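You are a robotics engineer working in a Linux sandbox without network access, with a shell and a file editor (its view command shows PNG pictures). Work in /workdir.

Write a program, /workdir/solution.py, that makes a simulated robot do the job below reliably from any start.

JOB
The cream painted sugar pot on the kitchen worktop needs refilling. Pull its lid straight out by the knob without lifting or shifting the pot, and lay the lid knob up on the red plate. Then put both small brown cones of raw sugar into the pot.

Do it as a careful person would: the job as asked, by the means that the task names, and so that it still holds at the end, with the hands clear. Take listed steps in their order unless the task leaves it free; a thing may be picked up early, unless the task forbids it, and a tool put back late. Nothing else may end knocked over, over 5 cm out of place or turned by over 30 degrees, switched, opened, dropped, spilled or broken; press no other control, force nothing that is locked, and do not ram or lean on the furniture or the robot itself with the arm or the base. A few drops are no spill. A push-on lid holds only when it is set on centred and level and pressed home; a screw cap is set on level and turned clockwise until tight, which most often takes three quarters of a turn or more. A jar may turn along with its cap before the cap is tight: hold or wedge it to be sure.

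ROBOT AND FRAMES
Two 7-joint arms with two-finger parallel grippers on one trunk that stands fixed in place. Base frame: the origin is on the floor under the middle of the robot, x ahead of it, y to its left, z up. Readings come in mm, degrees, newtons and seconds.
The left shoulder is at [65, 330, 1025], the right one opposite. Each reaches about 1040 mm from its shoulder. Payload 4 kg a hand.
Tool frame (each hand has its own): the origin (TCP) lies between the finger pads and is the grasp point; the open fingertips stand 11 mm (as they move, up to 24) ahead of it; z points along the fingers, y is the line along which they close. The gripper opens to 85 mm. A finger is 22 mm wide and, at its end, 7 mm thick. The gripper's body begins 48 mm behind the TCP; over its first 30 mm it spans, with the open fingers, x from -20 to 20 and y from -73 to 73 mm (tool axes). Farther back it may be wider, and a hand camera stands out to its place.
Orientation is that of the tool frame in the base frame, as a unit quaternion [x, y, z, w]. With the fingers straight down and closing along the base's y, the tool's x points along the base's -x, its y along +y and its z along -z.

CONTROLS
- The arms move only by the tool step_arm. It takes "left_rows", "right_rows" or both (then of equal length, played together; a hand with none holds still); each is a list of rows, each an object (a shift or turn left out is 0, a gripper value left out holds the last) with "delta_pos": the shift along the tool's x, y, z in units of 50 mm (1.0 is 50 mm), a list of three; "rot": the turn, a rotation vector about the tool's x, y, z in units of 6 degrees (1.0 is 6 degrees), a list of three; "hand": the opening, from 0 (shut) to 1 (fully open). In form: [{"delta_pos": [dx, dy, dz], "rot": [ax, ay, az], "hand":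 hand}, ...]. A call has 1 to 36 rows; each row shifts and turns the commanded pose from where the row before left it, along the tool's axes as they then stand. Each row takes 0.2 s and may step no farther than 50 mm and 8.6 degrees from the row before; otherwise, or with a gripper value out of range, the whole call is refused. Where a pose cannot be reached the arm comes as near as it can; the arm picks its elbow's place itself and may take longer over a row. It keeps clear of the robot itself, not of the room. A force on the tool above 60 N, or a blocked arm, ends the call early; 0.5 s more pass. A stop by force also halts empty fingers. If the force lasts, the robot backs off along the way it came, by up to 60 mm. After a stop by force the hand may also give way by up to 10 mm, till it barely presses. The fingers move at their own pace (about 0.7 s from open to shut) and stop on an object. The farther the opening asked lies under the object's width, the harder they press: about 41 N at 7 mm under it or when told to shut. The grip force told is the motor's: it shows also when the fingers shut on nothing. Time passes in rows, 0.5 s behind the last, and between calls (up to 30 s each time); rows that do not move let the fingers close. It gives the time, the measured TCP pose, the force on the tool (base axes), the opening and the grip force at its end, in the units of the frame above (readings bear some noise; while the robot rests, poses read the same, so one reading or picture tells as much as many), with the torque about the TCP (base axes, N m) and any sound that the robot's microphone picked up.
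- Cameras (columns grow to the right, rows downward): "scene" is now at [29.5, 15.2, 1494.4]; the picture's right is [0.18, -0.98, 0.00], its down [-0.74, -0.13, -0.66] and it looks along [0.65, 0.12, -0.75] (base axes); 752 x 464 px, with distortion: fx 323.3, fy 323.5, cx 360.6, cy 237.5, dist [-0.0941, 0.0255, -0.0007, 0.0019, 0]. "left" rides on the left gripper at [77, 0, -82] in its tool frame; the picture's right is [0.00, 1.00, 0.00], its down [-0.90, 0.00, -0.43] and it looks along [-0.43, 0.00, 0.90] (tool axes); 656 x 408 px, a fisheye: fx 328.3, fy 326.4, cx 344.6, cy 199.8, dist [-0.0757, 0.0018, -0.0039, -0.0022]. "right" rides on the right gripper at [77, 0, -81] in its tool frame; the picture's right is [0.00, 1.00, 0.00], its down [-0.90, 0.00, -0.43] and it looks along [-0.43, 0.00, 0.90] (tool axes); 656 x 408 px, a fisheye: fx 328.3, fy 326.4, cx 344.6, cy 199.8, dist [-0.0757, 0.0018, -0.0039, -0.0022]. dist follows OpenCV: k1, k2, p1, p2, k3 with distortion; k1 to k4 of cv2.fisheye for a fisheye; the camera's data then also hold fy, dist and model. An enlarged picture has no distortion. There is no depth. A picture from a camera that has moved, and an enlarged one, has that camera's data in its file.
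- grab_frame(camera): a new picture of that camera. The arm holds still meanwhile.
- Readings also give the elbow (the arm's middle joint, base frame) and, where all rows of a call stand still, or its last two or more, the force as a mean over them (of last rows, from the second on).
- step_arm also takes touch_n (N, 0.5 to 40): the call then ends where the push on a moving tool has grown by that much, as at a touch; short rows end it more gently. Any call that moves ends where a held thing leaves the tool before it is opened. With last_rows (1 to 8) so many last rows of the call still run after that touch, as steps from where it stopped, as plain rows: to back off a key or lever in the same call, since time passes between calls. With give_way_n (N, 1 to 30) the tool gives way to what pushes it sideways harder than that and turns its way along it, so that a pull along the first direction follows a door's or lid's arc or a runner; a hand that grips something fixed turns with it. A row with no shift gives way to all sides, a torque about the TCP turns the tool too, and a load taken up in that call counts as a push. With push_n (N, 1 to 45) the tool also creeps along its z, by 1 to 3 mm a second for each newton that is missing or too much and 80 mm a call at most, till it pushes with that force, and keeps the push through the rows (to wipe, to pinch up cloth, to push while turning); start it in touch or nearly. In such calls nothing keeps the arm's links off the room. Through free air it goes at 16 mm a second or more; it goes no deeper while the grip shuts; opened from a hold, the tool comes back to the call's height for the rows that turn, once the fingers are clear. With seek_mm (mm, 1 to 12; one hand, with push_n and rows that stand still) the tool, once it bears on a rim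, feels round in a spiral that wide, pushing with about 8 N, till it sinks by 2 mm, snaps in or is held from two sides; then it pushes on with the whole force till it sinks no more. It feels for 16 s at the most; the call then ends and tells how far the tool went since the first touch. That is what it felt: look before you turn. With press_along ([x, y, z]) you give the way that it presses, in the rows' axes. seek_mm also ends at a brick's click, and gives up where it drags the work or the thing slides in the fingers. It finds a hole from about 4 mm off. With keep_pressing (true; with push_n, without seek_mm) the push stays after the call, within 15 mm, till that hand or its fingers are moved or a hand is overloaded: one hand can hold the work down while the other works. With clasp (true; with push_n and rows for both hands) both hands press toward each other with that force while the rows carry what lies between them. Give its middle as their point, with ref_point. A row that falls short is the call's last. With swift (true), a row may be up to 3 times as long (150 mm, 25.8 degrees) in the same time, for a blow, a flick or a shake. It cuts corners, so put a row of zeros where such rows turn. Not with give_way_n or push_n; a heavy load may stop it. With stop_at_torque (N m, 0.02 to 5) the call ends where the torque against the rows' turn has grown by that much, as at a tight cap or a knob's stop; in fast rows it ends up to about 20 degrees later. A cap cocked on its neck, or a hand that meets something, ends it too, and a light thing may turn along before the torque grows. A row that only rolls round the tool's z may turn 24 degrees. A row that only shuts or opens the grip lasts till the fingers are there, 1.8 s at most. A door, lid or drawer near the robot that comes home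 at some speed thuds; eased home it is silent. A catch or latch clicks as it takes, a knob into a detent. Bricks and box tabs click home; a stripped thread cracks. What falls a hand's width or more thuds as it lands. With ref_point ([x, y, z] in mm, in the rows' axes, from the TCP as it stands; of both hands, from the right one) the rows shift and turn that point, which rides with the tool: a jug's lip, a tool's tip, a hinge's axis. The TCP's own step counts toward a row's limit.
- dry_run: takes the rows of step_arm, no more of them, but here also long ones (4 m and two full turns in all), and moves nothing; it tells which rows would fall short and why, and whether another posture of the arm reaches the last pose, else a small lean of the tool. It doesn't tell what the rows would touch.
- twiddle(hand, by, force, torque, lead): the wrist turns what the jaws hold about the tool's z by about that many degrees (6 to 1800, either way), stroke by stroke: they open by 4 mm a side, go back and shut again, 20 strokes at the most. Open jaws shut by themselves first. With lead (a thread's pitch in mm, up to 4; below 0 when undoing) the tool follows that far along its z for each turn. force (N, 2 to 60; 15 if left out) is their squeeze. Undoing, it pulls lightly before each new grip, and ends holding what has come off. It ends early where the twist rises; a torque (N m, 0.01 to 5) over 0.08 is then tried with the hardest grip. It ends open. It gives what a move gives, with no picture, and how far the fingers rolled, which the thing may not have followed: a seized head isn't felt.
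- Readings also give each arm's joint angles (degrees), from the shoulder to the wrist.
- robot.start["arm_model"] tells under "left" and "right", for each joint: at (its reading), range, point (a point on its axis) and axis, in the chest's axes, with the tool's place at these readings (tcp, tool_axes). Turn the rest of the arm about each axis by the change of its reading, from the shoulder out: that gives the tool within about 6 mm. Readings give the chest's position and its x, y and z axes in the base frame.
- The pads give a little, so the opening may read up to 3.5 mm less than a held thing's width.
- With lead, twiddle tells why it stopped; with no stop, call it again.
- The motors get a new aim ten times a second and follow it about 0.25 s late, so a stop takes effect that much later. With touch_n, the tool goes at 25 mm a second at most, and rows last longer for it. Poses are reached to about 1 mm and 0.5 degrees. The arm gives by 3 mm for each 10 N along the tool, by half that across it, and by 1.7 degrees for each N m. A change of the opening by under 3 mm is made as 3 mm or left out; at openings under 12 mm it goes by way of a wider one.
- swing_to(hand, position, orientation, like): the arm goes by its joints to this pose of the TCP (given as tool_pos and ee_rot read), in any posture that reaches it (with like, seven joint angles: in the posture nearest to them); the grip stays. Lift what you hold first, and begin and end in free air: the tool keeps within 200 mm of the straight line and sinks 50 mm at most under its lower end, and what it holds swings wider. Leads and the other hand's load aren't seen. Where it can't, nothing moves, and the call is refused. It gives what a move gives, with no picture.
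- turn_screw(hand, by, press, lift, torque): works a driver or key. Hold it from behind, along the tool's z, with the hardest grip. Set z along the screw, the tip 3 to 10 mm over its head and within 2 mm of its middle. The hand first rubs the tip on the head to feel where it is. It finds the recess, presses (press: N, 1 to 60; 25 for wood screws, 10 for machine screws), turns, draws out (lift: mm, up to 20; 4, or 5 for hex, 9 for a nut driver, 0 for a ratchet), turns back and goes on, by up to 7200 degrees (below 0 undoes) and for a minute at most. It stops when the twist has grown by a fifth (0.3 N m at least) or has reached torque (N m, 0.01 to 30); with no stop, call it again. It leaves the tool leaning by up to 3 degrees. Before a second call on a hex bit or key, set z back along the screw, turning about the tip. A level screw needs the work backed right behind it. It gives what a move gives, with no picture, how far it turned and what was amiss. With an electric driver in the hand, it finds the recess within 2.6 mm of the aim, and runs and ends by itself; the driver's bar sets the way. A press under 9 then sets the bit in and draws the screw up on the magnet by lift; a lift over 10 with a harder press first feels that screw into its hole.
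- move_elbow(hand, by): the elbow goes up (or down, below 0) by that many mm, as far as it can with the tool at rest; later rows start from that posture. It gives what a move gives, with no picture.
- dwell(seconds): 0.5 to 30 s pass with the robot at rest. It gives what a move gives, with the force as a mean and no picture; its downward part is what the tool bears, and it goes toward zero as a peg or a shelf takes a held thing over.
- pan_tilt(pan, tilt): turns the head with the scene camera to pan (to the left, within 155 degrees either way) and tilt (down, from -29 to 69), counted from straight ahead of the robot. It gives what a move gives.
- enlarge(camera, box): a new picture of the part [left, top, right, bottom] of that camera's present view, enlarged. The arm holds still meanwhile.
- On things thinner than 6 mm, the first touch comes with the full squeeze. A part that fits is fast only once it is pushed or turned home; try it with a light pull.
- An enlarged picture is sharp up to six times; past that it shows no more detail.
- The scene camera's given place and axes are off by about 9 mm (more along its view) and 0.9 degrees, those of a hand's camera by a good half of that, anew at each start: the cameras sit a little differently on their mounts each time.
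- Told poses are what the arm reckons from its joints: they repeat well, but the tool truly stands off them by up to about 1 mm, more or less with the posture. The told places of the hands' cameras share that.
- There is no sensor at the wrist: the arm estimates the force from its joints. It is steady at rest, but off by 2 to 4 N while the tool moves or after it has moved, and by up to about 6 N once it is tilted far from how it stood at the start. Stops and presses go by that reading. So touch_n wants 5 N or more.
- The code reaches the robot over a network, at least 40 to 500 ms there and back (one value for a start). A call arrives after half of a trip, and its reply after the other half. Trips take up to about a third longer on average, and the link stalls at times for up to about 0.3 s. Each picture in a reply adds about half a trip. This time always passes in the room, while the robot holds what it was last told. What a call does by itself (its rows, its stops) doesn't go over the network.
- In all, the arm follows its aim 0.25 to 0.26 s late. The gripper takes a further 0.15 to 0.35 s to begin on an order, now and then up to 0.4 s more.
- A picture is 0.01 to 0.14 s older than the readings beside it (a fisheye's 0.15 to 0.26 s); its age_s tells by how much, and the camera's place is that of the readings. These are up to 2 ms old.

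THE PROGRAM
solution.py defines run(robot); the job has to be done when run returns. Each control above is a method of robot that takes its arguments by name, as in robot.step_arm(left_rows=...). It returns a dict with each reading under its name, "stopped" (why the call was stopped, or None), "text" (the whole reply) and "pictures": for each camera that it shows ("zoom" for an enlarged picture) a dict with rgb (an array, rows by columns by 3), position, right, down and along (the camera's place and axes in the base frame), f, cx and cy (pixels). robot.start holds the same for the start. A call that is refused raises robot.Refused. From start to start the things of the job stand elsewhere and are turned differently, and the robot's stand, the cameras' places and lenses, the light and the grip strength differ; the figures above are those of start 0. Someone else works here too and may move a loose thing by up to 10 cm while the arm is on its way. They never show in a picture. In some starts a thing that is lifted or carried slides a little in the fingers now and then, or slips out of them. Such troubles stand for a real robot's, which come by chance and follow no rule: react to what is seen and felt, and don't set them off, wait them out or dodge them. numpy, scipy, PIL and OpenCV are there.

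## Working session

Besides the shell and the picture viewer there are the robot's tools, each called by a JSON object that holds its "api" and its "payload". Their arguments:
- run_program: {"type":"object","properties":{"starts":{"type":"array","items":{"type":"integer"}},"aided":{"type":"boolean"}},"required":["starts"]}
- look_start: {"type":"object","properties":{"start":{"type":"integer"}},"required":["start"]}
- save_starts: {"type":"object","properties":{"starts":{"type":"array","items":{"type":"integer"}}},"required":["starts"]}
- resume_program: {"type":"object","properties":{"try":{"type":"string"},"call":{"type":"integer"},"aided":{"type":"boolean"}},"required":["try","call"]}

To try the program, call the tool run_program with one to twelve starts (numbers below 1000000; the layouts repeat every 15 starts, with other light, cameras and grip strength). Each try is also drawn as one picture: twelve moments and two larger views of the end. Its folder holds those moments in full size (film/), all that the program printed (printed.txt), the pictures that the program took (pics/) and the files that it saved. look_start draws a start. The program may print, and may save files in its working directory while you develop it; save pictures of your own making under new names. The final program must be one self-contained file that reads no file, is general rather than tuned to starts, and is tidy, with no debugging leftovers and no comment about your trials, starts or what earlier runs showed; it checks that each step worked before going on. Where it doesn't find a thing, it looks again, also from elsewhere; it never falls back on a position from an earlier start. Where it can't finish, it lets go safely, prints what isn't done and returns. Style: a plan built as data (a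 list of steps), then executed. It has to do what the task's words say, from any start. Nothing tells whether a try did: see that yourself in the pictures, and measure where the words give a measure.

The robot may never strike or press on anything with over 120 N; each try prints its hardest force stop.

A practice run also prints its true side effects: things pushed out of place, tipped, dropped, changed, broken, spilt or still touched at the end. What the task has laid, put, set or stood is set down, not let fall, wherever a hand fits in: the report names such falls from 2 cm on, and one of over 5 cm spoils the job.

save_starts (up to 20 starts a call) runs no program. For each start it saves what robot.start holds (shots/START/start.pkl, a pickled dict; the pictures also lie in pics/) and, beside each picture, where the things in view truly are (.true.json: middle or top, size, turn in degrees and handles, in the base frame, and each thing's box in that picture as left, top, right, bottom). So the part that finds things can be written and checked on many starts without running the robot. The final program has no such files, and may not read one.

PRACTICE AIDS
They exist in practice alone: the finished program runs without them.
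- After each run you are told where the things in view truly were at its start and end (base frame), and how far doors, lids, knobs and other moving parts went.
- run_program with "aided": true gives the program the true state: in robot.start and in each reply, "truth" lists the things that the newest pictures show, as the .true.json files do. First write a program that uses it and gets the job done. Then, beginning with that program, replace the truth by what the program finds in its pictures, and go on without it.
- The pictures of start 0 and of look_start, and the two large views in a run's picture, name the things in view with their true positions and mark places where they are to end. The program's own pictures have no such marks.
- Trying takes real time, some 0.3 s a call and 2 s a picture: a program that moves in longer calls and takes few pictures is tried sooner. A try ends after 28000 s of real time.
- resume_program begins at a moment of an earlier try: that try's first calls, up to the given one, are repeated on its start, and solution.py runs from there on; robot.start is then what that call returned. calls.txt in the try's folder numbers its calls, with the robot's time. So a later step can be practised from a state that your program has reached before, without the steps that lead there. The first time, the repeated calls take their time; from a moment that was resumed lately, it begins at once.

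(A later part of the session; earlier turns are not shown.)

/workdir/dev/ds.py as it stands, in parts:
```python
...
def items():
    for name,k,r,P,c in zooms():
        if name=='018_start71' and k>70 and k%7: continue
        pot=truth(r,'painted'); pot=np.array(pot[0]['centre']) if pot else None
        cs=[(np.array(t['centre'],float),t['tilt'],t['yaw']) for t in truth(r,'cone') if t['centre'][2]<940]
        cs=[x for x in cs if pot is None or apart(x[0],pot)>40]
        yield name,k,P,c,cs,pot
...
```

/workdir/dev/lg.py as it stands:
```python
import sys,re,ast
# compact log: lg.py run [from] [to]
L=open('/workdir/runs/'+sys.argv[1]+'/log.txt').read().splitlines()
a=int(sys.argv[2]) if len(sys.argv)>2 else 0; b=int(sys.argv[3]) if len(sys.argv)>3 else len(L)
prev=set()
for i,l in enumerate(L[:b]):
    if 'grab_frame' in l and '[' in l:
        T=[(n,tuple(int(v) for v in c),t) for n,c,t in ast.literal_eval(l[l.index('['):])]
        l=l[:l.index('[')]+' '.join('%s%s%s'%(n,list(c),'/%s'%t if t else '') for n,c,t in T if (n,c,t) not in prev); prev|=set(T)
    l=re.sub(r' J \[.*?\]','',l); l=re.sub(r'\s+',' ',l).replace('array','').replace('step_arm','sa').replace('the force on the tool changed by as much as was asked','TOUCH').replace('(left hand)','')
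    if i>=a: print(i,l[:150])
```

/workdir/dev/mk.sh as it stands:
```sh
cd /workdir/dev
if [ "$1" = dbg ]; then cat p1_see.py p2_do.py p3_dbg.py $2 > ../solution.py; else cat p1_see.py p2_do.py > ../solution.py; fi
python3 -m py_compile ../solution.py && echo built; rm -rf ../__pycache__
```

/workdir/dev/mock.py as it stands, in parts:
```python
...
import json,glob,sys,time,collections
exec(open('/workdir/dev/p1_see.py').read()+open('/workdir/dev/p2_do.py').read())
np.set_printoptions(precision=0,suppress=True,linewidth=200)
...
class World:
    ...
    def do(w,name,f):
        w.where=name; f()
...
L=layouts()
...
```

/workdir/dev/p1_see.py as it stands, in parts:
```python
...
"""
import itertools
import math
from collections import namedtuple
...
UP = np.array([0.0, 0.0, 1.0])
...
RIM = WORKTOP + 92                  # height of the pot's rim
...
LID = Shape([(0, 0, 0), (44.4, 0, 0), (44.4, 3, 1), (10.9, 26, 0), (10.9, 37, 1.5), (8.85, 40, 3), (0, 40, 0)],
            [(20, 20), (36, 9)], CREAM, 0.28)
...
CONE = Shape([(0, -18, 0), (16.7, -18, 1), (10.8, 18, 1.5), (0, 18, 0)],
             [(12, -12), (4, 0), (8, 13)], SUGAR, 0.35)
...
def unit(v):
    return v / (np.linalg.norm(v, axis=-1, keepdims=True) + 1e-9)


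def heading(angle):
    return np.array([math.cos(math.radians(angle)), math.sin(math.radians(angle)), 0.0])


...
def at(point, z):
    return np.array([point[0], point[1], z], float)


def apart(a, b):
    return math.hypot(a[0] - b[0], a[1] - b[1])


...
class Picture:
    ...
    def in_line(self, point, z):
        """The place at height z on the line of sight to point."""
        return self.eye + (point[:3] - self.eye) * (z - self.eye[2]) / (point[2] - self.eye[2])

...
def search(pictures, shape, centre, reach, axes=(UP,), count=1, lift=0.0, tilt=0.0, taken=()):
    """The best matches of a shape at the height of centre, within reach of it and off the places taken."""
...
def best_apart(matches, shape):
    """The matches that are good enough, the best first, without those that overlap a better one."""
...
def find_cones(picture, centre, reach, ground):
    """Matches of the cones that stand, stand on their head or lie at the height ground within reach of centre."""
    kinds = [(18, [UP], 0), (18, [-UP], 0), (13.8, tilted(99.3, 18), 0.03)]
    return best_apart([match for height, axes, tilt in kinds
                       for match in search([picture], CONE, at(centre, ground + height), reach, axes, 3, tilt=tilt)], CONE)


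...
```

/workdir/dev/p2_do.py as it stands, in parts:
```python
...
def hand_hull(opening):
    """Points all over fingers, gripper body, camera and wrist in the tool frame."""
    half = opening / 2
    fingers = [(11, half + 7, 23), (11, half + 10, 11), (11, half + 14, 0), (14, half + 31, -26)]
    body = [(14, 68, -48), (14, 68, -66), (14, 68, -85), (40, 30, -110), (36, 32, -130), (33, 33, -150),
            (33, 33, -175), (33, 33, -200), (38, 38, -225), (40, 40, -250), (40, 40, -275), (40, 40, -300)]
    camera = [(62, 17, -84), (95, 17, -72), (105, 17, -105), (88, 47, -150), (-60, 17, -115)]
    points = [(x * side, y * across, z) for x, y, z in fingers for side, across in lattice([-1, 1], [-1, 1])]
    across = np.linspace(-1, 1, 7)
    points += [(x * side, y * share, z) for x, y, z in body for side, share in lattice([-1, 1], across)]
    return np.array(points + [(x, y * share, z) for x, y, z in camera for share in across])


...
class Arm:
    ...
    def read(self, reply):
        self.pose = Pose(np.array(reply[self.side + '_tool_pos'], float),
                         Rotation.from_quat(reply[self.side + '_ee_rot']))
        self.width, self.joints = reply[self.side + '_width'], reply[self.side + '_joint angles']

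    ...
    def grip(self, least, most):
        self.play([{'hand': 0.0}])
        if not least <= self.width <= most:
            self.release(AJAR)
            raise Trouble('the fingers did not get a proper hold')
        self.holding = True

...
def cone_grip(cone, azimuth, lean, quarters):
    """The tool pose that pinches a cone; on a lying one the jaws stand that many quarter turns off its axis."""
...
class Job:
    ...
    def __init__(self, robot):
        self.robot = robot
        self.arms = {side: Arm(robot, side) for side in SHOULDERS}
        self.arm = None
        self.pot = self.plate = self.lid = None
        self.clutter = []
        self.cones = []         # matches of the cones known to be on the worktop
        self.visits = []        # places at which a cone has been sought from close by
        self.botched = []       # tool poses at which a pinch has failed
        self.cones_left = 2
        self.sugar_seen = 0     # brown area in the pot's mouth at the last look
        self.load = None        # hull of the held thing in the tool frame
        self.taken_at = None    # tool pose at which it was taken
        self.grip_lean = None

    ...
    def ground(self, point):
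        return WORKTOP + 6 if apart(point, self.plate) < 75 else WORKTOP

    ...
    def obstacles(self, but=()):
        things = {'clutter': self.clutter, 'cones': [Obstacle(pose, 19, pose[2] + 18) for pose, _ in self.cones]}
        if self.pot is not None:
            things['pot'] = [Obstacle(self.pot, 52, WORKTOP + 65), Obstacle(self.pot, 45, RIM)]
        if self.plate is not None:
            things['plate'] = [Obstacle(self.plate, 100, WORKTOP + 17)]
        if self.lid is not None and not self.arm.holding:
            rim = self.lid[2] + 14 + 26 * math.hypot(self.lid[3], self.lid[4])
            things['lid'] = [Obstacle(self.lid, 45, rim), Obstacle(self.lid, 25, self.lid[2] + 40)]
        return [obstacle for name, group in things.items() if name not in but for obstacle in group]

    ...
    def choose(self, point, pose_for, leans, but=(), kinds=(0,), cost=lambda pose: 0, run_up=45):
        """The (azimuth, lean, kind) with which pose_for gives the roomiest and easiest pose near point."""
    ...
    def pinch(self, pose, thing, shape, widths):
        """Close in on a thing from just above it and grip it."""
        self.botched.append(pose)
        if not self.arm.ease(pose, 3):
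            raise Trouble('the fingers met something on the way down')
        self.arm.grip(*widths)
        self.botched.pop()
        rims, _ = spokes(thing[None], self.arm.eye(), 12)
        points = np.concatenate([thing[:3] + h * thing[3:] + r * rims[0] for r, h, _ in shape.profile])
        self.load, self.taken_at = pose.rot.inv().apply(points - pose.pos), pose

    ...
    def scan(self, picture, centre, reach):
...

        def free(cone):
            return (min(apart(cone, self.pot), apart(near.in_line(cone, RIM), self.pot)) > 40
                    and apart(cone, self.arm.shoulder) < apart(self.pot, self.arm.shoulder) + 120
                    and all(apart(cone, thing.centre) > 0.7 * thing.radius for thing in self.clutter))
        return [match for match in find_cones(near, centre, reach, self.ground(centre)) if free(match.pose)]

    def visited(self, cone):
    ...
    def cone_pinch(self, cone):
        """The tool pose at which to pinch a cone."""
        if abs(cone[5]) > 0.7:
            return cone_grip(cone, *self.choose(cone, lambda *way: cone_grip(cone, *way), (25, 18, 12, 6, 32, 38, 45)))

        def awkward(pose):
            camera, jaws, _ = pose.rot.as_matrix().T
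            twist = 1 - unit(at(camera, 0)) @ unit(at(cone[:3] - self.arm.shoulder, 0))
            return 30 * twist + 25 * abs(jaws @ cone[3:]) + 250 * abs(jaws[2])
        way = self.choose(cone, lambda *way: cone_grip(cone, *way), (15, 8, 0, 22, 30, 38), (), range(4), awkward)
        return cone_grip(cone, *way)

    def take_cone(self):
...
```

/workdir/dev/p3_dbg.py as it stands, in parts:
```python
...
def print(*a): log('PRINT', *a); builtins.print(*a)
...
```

```bash
cd /workdir/dev; cp p2_do.py p2_v4.bak; python3 - <<'E'
s=open('p2_do.py').read()
s=s.replace("""    fingers = [(11, half + 7, 23), (11, half + 10, 11), (11, half + 14, 0), (14, half + 31, -26)]
""","""    fingers = [(11, half + 7, 23), (11, half + 10, 11), (11, half + 14, 0), (14, half + 31, -26),
               (11, half, 11), (11, half, -12), (14, half + 12, -26), (17, half, -37)]
""")
s=s.replace("""        def free(cone):
            return (min(apart(cone, self.pot), apart(near.in_line(cone, RIM), self.pot)) > 40
                    and apart(cone, self.arm.shoulder) < apart(self.pot, self.arm.shoulder) + 120
                    and all(apart(cone, thing.centre) > 0.7 * thing.radius for thing in self.clutter))
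        return [match for match in find_cones(near, centre, reach, self.ground(centre)) if free(match.pose)]
""","""        def free(cone, score):
            beyond_pot = apart(cone, self.arm.shoulder) - apart(self.pot, self.arm.shoulder)
            return (min(apart(cone, self.pot), apart(near.in_line(cone, RIM), self.pot)) > 40
                    and (beyond_pot < 120 or score > 0.48)
                    and all(apart(cone, thing.centre) > 0.7 * thing.radius for thing in self.clutter))
        return [match for match in find_cones(near, centre, reach, self.ground(centre)) if free(*match)]
""")
s=s.replace("""        if abs(cone[5]) > 0.7:
            return cone_grip(cone, *self.choose(cone, lambda *way: cone_grip(cone, *way), (25, 18, 12, 6, 32, 38, 45)))

        def awkward(pose):
            camera, jaws, _ = pose.rot.as_matrix().T
            twist = 1 - unit(at(camera, 0)) @ unit(at(cone[:3] - self.arm.shoulder, 0))
            return 30 * twist + 25 * abs(jaws @ cone[3:]) + 250 * abs(jaws[2])
        way = self.choose(cone, lambda *way: cone_grip(cone, *way), (15, 8, 0, 22, 30, 38), (), range(4), awkward)
        return cone_grip(cone, *way)
""","""        grip, but = functools.partial(cone_grip, cone), ['plate'] if apart(cone, self.plate) < 85 else []

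        def awkward(pose):
            camera, jaws, _ = pose.rot.as_matrix().T
            twist = 1 - unit(at(camera, 0)) @ unit(at(cone[:3] - self.arm.shoulder, 0))
            return 30 * twist + 25 * abs(jaws @ cone[3:]) + 250 * abs(jaws[2])
        if abs(cone[5]) > 0.7:
            return grip(*self.choose(cone, grip, (25, 18, 12, 6, 32, 38, 45), but))
        return grip(*self.choose(cone, grip, (15, 8, 0, 22, 30, 38), but, range(4), awkward))
""")
open('p2_do.py','w').write(s)
s=open('p1_see.py').read()
s=s.replace("import itertools\n","import functools\nimport itertools\n")
s=s.replace("""    return best_apart([match for height, axes, tilt in kinds
                       for match in search([picture], CONE, at(centre, ground + height), reach, axes, 3, tilt=tilt)], CONE)
""","""    matches = [match for height, axes, tilt in kinds
               for match in search([picture], CONE, at(centre, ground + height), reach, axes, 3, tilt=tilt)]
    return best_apart(matches, CONE)
""")
open('p1_see.py','w').write(s)
E
cat mock.py; python3 lg.py 033_start244 135 185 | grep -v 'enlarge\|find_cones -> \[\]'
```

```text
"""Kinematic mock: perception replaced by truth; reports true clearances of executed rows."""
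import json,glob,sys,time,collections
exec(open('/workdir/dev/p1_see.py').read()+open('/workdir/dev/p2_do.py').read())
np.set_printoptions(precision=0,suppress=True,linewidth=200)
def layouts():
    L={}
    for d in glob.glob('/workdir/shots/*'):
        for f in glob.glob(d+'/pics/*.true.json'):
            for t in json.load(open(f))['things']:
                e=L.setdefault(int(d.split('/')[-1])%15,{})
                if 'cone' in t['name']:
                    c=e.setdefault('cones',[])
                    if all(apart(x,t['centre'])>10 for x in c): c.append(np.array(t['centre']))
                else: e[t['name']]=np.array(t['centre'])
    for e in L.values(): e.setdefault('hand gel bottle',e.get('hand gel pump',np.array([3000.,3000,900])))
    return L
class R:
    class Refused(Exception): pass
class MArm(Arm):
    def __init__(s,W): s.W=W; s.side='left'; s.shoulder=SHOULDERS['left']; s.mount=CAMERA; s.holding=False; s.width=85
    def reaches(s,stops): return True
    def move(s,*stops,step=30,opening=None,**o):
        if opening is not None: s.width=opening
        poses=trace(s.pose,stops,4,3); s.pose=stops[-1]; s.W.check(poses)
    def play(s,rows,**o):
        if rows[0]['hand']==0: s.width=s.W.grab()
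        else: s.width=rows[0]['hand']*85; s.W.drop()
    def look(s): return None
    def close_up(s,*a): return None
class World:
    def __init__(w,e,cones,lid=None):
        w.pot=at(e['painted sugar pot'],WORKTOP); w.plate=at(e['stall plate'],WORKTOP)
        w.tub=at(e['storage tub'],WORKTOP); w.bottle=at(e['hand gel bottle'],WORKTOP)
        w.cones=list(cones); w.lid=lid; w.held=None; w.worst={}; w.where=''
        j=w.job=Job.__new__(Job); j.robot=R; j.arm=MArm(w); j.pot=w.pot; j.plate=w.plate; j.lid=lid
        j.clutter=[Obstacle(w.tub,79,WORKTOP+162),Obstacle(w.bottle,52,WORKTOP+275)]
        j.cones=[];j.visits=[];j.botched=[];j.cones_left=len(cones);j.sugar_seen=0;j.load=None;j.taken_at=None;j.grip_lean=None
        j.arm.pose=j.viewpoint(0)
        j.scan=lambda p,c,r:[Match(x,.6) for x in w.cones if apart(x,c)<r]
        j.match_lid=lambda p,c,r:w.lid if apart(w.lid,c)<r else None
        j.relocate=lambda s,p:p
        def look():
            j.travel(j.viewpoint(70),opening=FULL); j.cones=[Match(x,.6) for x in w.cones]
        j.look=look
    def grab(w):
        p=w.job.arm.pose.pos; d=[apart(c,p) for c in w.cones]
        if d and min(d)<25 and 'cone' in w.where: w.held=w.cones.pop(int(np.argmin(d))); return 27 if w.held[5]>.7 else 34
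        w.held='lid'; return 22 if w.lid[5]>.5 else 12
    def drop(w):
        if isinstance(w.held,str): w.lid=np.r_[w.plate+6*UP,UP]
        w.held=None
    def check(w,poses):
        j=w.job; hull=hand_hull(j.arm.width)
        if j.arm.holding and j.load is not None: hull=np.r_[hull,j.load]
        P=np.concatenate([p.pos+p.rot.apply(hull) for p in poses])
        def note(n,g):
            if len(g) and g.min()<w.worst.get(n,(99,))[0]: w.worst[n]=(round(g.min()),w.where)
        r=np.hypot(*(P[:,:2]-w.pot[:2]).T); z=P[:,2]-WORKTOP
        tcp=np.repeat([apart(p.pos,w.pot)<35 and p.pos[2]<1056 for p in poses],len(hull))
        if not('lid' in w.where and j.arm.holding and apart(poses[0].pos,w.pot)<20):
            note('pot',np.maximum(r-np.interp(z,[0,40,80,92],[31,52,42,44]),z-92)[~tcp])
        note('tub',np.maximum(np.hypot(*(P[:,:2]-w.tub[:2]).T)-np.interp(z,[0,149,150],[62,72,75]),z-162))
        note('bottle',np.maximum(np.hypot(*(P[:,:2]-w.bottle[:2]).T)-np.interp(z,[0,200,215],[45,45,20]),z-275))
        note('plate',np.maximum(np.hypot(*(P[:,:2]-w.plate[:2]).T)-99,z-17)[np.hypot(*(P[:,:2]-w.plate[:2]).T)>80])
        note('head',np.array([HEADROOM+45-(p.pos+p.rot.apply(WRIST))[2] for p in poses if apart(p.pos+p.rot.apply(WRIST),SHOULDERS['left'])>apart(w.pot,SHOULDERS['left'])-200]))
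        if 'cone' in w.where: note('lid',np.maximum(np.hypot(*(P[:,:2]-w.lid[:2]).T)-np.interp(P[:,2]-w.lid[2],[3,26],[44,11]),P[:,2]-w.lid[2]-40))
    def do(w,name,f):
        w.where=name; f()
def free(w,p,r):
    return apart(p,w['painted sugar pot'])>45+r and apart(p,w['stall plate'])>97+r and apart(p,w['storage tub'])>66+r and apart(p,w['hand gel bottle'])>40+r
def cone_trial(seed):
    rng=np.random.default_rng(seed); lay=seed%15; e=L[lay]
    while True:
        k=rng.integers(2); p=e['cones'][k]+rng.uniform(40,100)*heading(rng.uniform(0,360))
        if free(e,p,22) and apart(p,e['cones'][1-k])>45: break
    kind=[0,0,99,180][seed//15%4]
    c=np.r_[at(p,928),UP if kind==0 else -UP] if kind!=99 else np.r_[at(p,923.8),tilted(99.3,36)[rng.integers(36)]]
    w=World(e,[c,np.r_[e['cones'][1-k],UP]],np.r_[at(e['stall plate'],916),UP]); j=w.job; err=''; t=time.process_time()
    try:
        w.do('cone look',j.look)
        for _ in range(2):
            w.do('cone take',j.take_cone); w.do('cone put',j.put_cone)
            w.where='cone out'; j.arm.move(backed(j.arm.pose,50)); j.hover(j.pot,50,WORKTOP+152,(25,30,35))
    except Trouble as x: err=w.where+': '+str(x)
    return seed,lay,kind,p[:2],[round(apart(p,x)) for x in (w.pot,w.tub,w.bottle,w.plate)],w.worst,err,time.process_time()-t
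def lid_trial(seed):
    rng=np.random.default_rng(seed); lay=seed%15; e=L[lay]; pot=at(e['painted sugar pot'],WORKTOP); plate=at(e['stall plate'],WORKTOP)
    kind=['pot','up','up','over','over'][seed//15%5]
    while True:
        p=pot+rng.uniform(0,1)*(plate-pot)+rng.uniform(0,110)*heading(rng.uniform(0,360))
        if apart(p,plate)<26 or free(e,p,47) and all(apart(p,c)>62 for c in e['cones']): break
    g=6*(apart(p,plate)<75)
    lid=np.r_[pot+92*UP,UP] if kind=='pot' else np.r_[p+g*UP,UP] if kind=='up' else np.r_[p+(34+g)*UP,tilted(134,36)[rng.integers(36)]]
    w=World(e,[np.r_[c,UP] for c in e['cones']],lid); j=w.job; err=''; t=time.process_time()
    tip=j.tip_lid
    def tip2(): w.where='lid tip'; tip(); w.lid=j.lid.copy(); w.where='lid right'
    j.tip_lid=tip2
    try:
        for n in ('see_lid','right_lid','take_lid','lay_lid'): w.do('lid '+n,getattr(j,n))
    except Trouble as x: err=w.where+': '+str(x)
    return seed,lay,kind,p[:2],[round(apart(p,x)) for x in (w.pot,w.tub,w.bottle,w.plate)],w.worst,err,time.process_time()-t
L=layouts()
if __name__=='__main__':
    from multiprocessing import Pool
    res=Pool(2).map(cone_trial if sys.argv[1]=='cone' else lid_trial,range(int(sys.argv[2]),int(sys.argv[3])))
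    bad=0
    for r in res:
        low={k:v for k,v in r[5].items() if v[0]<3}
        if low or r[6]: print(*r[:5],low,r[6]); bad+=1
    print(bad,'of',len(res),'cpu',[round(float(x),2) for x in np.percentile([r[7] for r in res],[50,90,100])])
135  sa 11 t 104.6 pos [477.6, 311.4, 1187.0] F [1.1, 1.7, -0.5] w 84.8 g 0.1 
136  grab_frame 29 
137 DROP 2 [('lid', [763, 210, 936], 0), ('plate', [761, 209, 918], 0), ('sugar', [702, 205, 930], 99), ('pot', [768, 386, 956], 0), ('sugar', [557, 395, 
138 == look_for_cones
139  sa 4 t 106.2 pos [481.3, 381.4, 1187.5] F [0.6, 3.3, -1.9] w 84.8 g 0.1 
140  grab_frame 30 
142  find_cones -> [([556.9, 396.4, 928. , 0. , 0. , 1. , 63.8])] 1.2s
152  find_cones -> [([702.8, 205.2, 923.8, 0.1, -1. , -0.2, 61.8])] 1.0s
153 == unwind
154 == take_cone
155  choose [ 0. 30. 0.]
156  sa 10 t 115.3 pos [637.9, 216.7, 1060.1] F [1.4, 0.9, 0.5] w 46.0 g 0.1 
157  grab_frame 37 
159  find_cones -> [([701.1, 205.2, 929.8, 0.2, -1. , -0.2, 58.5])] 0.9s
160 PRINT cycle: there is no room for the hand
161 == let_go
162 == unwind
163 == look_for_cones
164  sa 10 t 119.2 pos [481.1, 381.6, 1188.1] F [1.0, -0.3, -0.6] w 84.8 g 0.2 
165  grab_frame 39 
167  find_cones -> [([556.7, 396. , 928. , 0. , 0. , 1. , 64.6])] 1.3s
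175  find_cones -> [([702.4, 204.8, 923.8, 0.2, -1. , -0.2, 60.7])] 1.0s
176 == unwind
177 == take_cone
178  choose [ 0. 30. 0.]
179  sa 10 t 127.3 pos [648.5, 261.7, 1060.1] F [-0.1, 0.7, 1.8] w 46.0 g 0.1 
180  grab_frame 45 
182  find_cones -> [([700.9, 205.9, 929.8, 0.1, -1. , -0.2, 61.8])] 0.9s
183 PRINT cycle: there is no room for the hand
184 == let_go
```

```bash
cd /workdir/dev; nproc; (time python3 mock.py cone 0 900) 2>&1 | tail -30; python3 - <<'E'
import sys; sys.argv=['x']
exec(open('/workdir/dev/mock.py').read().split("if __name__")[0])
e=L[244%15]
for ang in range(0,360,30):
  for turn in (0,90):
    pl=at(e['stall plate'],916)
    c=np.r_[pl+61*heading(ang)+13.8*UP, math.sin(math.radians(99.3))*heading(ang+90+turn)+math.cos(math.radians(99.3))*UP]
    w=World(e,[c],np.r_[pl,UP]); j=w.job; err=''
    try:
        w.do('cone look',j.look); w.do('cone take',j.take_cone); w.do('cone put',j.put_cone)
    except Trouble as x: err=w.where+': '+str(x)
    print(ang,turn,{k:v for k,v in w.worst.items() if v[0]<5},err)
E
```

```text
2
54 9 180 [754. 390.] [67, 245, 3443, 208] {'pot': (1, 'cone take')} 
691 1 99 [248. 665.] [118, 320, 281, 122] {'plate': (0, 'cone take')} 
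731 11 0 [709. 510.] [78, 132, 3384, 275] {} cone take: there is no room for the hand
891 6 180 [764. 408.] [68, 184, 3423, 225] {'pot': (1, 'cone take')} 
4 of 900 cpu [0.16, 0.3, 0.44]

real	1m30.237s
user	2m53.450s
sys	0m0.234s
0 0 {'plate': (1, 'cone take')} 
0 90 {'lid': (1, 'cone take'), 'plate': (-11, 'cone take')} 
30 0 {'plate': (1, 'cone take')} 
30 90 {'lid': (1, 'cone take'), 'plate': (-11, 'cone take')} 
60 0 {'plate': (-3, 'cone take')} 
60 90 {'lid': (1, 'cone take'), 'plate': (-11, 'cone take')} 
90 0 {'plate': (3, 'cone take')} 
90 90 {'lid': (1, 'cone take'), 'plate': (-11, 'cone take')} 
120 0 {'plate': (4, 'cone take')} 
120 90 {'lid': (1, 'cone take'), 'plate': (-11, 'cone take')} 
150 0 {'plate': (4, 'cone take')} 
150 90 {'lid': (1, 'cone take'), 'plate': (-11, 'cone take')} 
180 0 {'plate': (4, 'cone take')} 
180 90 {'lid': (1, 'cone take'), 'plate': (-11, 'cone take')} 
210 0 {'plate': (4, 'cone take')} 
210 90 {'lid': (1, 'cone take'), 'plate': (-11, 'cone take')} 
240 0 {'lid': (-11, 'cone put'), 'plate': (4, 'cone take')} 
240 90 {'lid': (-11, 'cone put'), 'plate': (-11, 'cone take')} 
270 0 {'lid': (-12, 'cone put'), 'plate': (-3, 'cone take')} 
270 90 {'lid': (-18, 'cone put'), 'plate': (-11, 'cone take')} 
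300 0 {'lid': (-12, 'cone put'), 'plate': (0, 'cone take')} 
300 90 {'lid': (-12, 'cone put'), 'plate': (-11, 'cone take')} 
330 0 {'plate': (1, 'cone take')} 
330 90 {'lid': (1, 'cone take'), 'plate': (-11, 'cone take')} 
```

```bash
cd /workdir/dev; python3 - <<'E'
s=open('p2_do.py').read()
s=s.replace("if self.lid is not None and not self.arm.holding:","if self.lid is not None and not (self.arm.holding and self.taken is LID):")
s=s.replace("""        self.load = None        # hull of the held thing in the tool frame
""","""        self.taken = None       # shape of the thing last taken
        self.load = None        # its hull in the tool frame
""")
s=s.replace("self.load, self.taken_at = pose.rot.inv().apply(points - pose.pos), pose","self.taken, self.load, self.taken_at = shape, pose.rot.inv().apply(points - pose.pos), pose")
open('p2_do.py','w').write(s)
s=open('mock.py').read()
s=s.replace("j.load=None;","j.load=None;j.taken=None;")
open('mock.py','w').write(s)
E
python3 - <<'E'
import sys; sys.argv=['x']
exec(open('/workdir/dev/mock.py').read().split("if __name__")[0])
e=L[244%15]
for ang in range(0,360,30):
  for turn in (0,):
    pl=at(e['stall plate'],916)
    c=np.r_[pl+61*heading(ang)+13.8*UP, math.sin(math.radians(99.3))*heading(ang+90+turn)+math.cos(math.radians(99.3))*UP]
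    w=World(e,[c],np.r_[pl,UP]); j=w.job; err=''
    try:
        w.do('cone look',j.look); w.do('cone take',j.take_cone); w.do('cone put',j.put_cone)
    except Trouble as x: err=w.where+': '+str(x)
    print(ang,turn,{k:v for k,v in w.worst.items() if v[0]<5},err)
E
python3 mock.py cone 900 1500 | tail; python3 mock.py lid 0 300 | tail -20; sh mk.sh dbg; awk 'length>120' p1_see.py p2_do.py
```

```text
0 0 {'plate': (1, 'cone take')} 
30 0 {'plate': (1, 'cone take')} 
60 0 {'plate': (-3, 'cone take')} 
90 0 {'plate': (3, 'cone take')} 
120 0 {'plate': (4, 'cone take')} 
150 0 {'plate': (4, 'cone take')} 
180 0 {'plate': (4, 'cone take')} 
210 0 {'plate': (4, 'cone take')} 
240 0 {'plate': (4, 'cone take')} 
270 0 {'plate': (-3, 'cone take')} 
300 0 {'plate': (0, 'cone take')} 
330 0 {'plate': (1, 'cone take')} 
926 11 0 [683. 548.] [125, 89, 3374, 319] {} cone take: there is no room for the hand
951 6 180 [729. 477.] [143, 107, 3395, 301] {'pot': (0, 'cone take')} 
1050 0 99 [736. 336.] [98, 287, 3497, 120] {'pot': (2, 'cone take'), 'plate': (-1, 'cone take')} 
1071 6 180 [727. 477.] [144, 106, 3396, 301] {'pot': (0, 'cone take')} 
1118 8 99 [637. 480.] [159, 100, 141, 309] {'pot': (2, 'cone take')} 
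1241 11 99 [693. 544.] [116, 95, 3370, 312] {'pot': (-1, 'cone take')} 
1316 11 180 [688. 535.] [110, 103, 3380, 305] {'pot': (-3, 'cone take')} 
7 of 600 cpu [0.16, 0.29, 0.39]
127 7 over [839. 412.] [93, 271, 138, 209] {} lid tip: there is no room for the hand
132 12 over [870. 314.] [123, 366, 242, 178] {'pot': (1, 'lid tip')} 
137 2 over [830. 396.] [107, 281, 129, 245] {'pot': (-3, 'lid right_lid')} 
139 4 over [857. 427.] [98, 275, 128, 238] {'pot': (-6, 'lid right')} 
140 5 over [774. 182.] [232, 446, 3591, 8] {'plate': (-11, 'lid right')} 
144 9 over [743. 178.] [276, 445, 3614, 5] {'plate': (-11, 'lid right')} 
215 5 over [777. 207.] [209, 422, 3570, 19] {'plate': (-11, 'lid right')} 
221 11 over [847. 405.] [103, 293, 3372, 170] {'pot': (-5, 'lid right_lid')} 
259 4 up [861. 392.] [93, 301, 162, 208] {'pot': (2, 'lid take_lid')} 
261 6 up [907. 318.] [101, 337, 3402, 164] {'pot': (1, 'lid take_lid')} 
271 1 over [229. 878.] [99, 252, 107, 313] {} lid tip: there is no room for the hand
273 3 over [697. 296.] [130, 294, 236, 150] {'pot': (0, 'lid right_lid')} 
276 6 over [807. 162.] [203, 431, 3587, 25] {'plate': (-11, 'lid right')} 
277 7 over [695. 366.] [96, 244, 206, 166] {'pot': (2, 'lid right_lid')} 
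278 8 over [736. 195.] [173, 401, 326, 8] {'plate': (-11, 'lid right')} 
280 10 over [779. 207.] [215, 417, 3568, 9] {'plate': (-9, 'lid right')} 
293 8 over [836. 330.] [95, 328, 199, 168] {} lid tip: there is no room for the hand
294 9 over [759. 345.] [109, 288, 3474, 164] {'pot': (-6, 'lid right')} 
299 14 over [827. 398.] [106, 277, 126, 246] {'pot': (-3, 'lid right_lid')} 
28 of 300 cpu [0.05, 0.16, 0.33]
built
```

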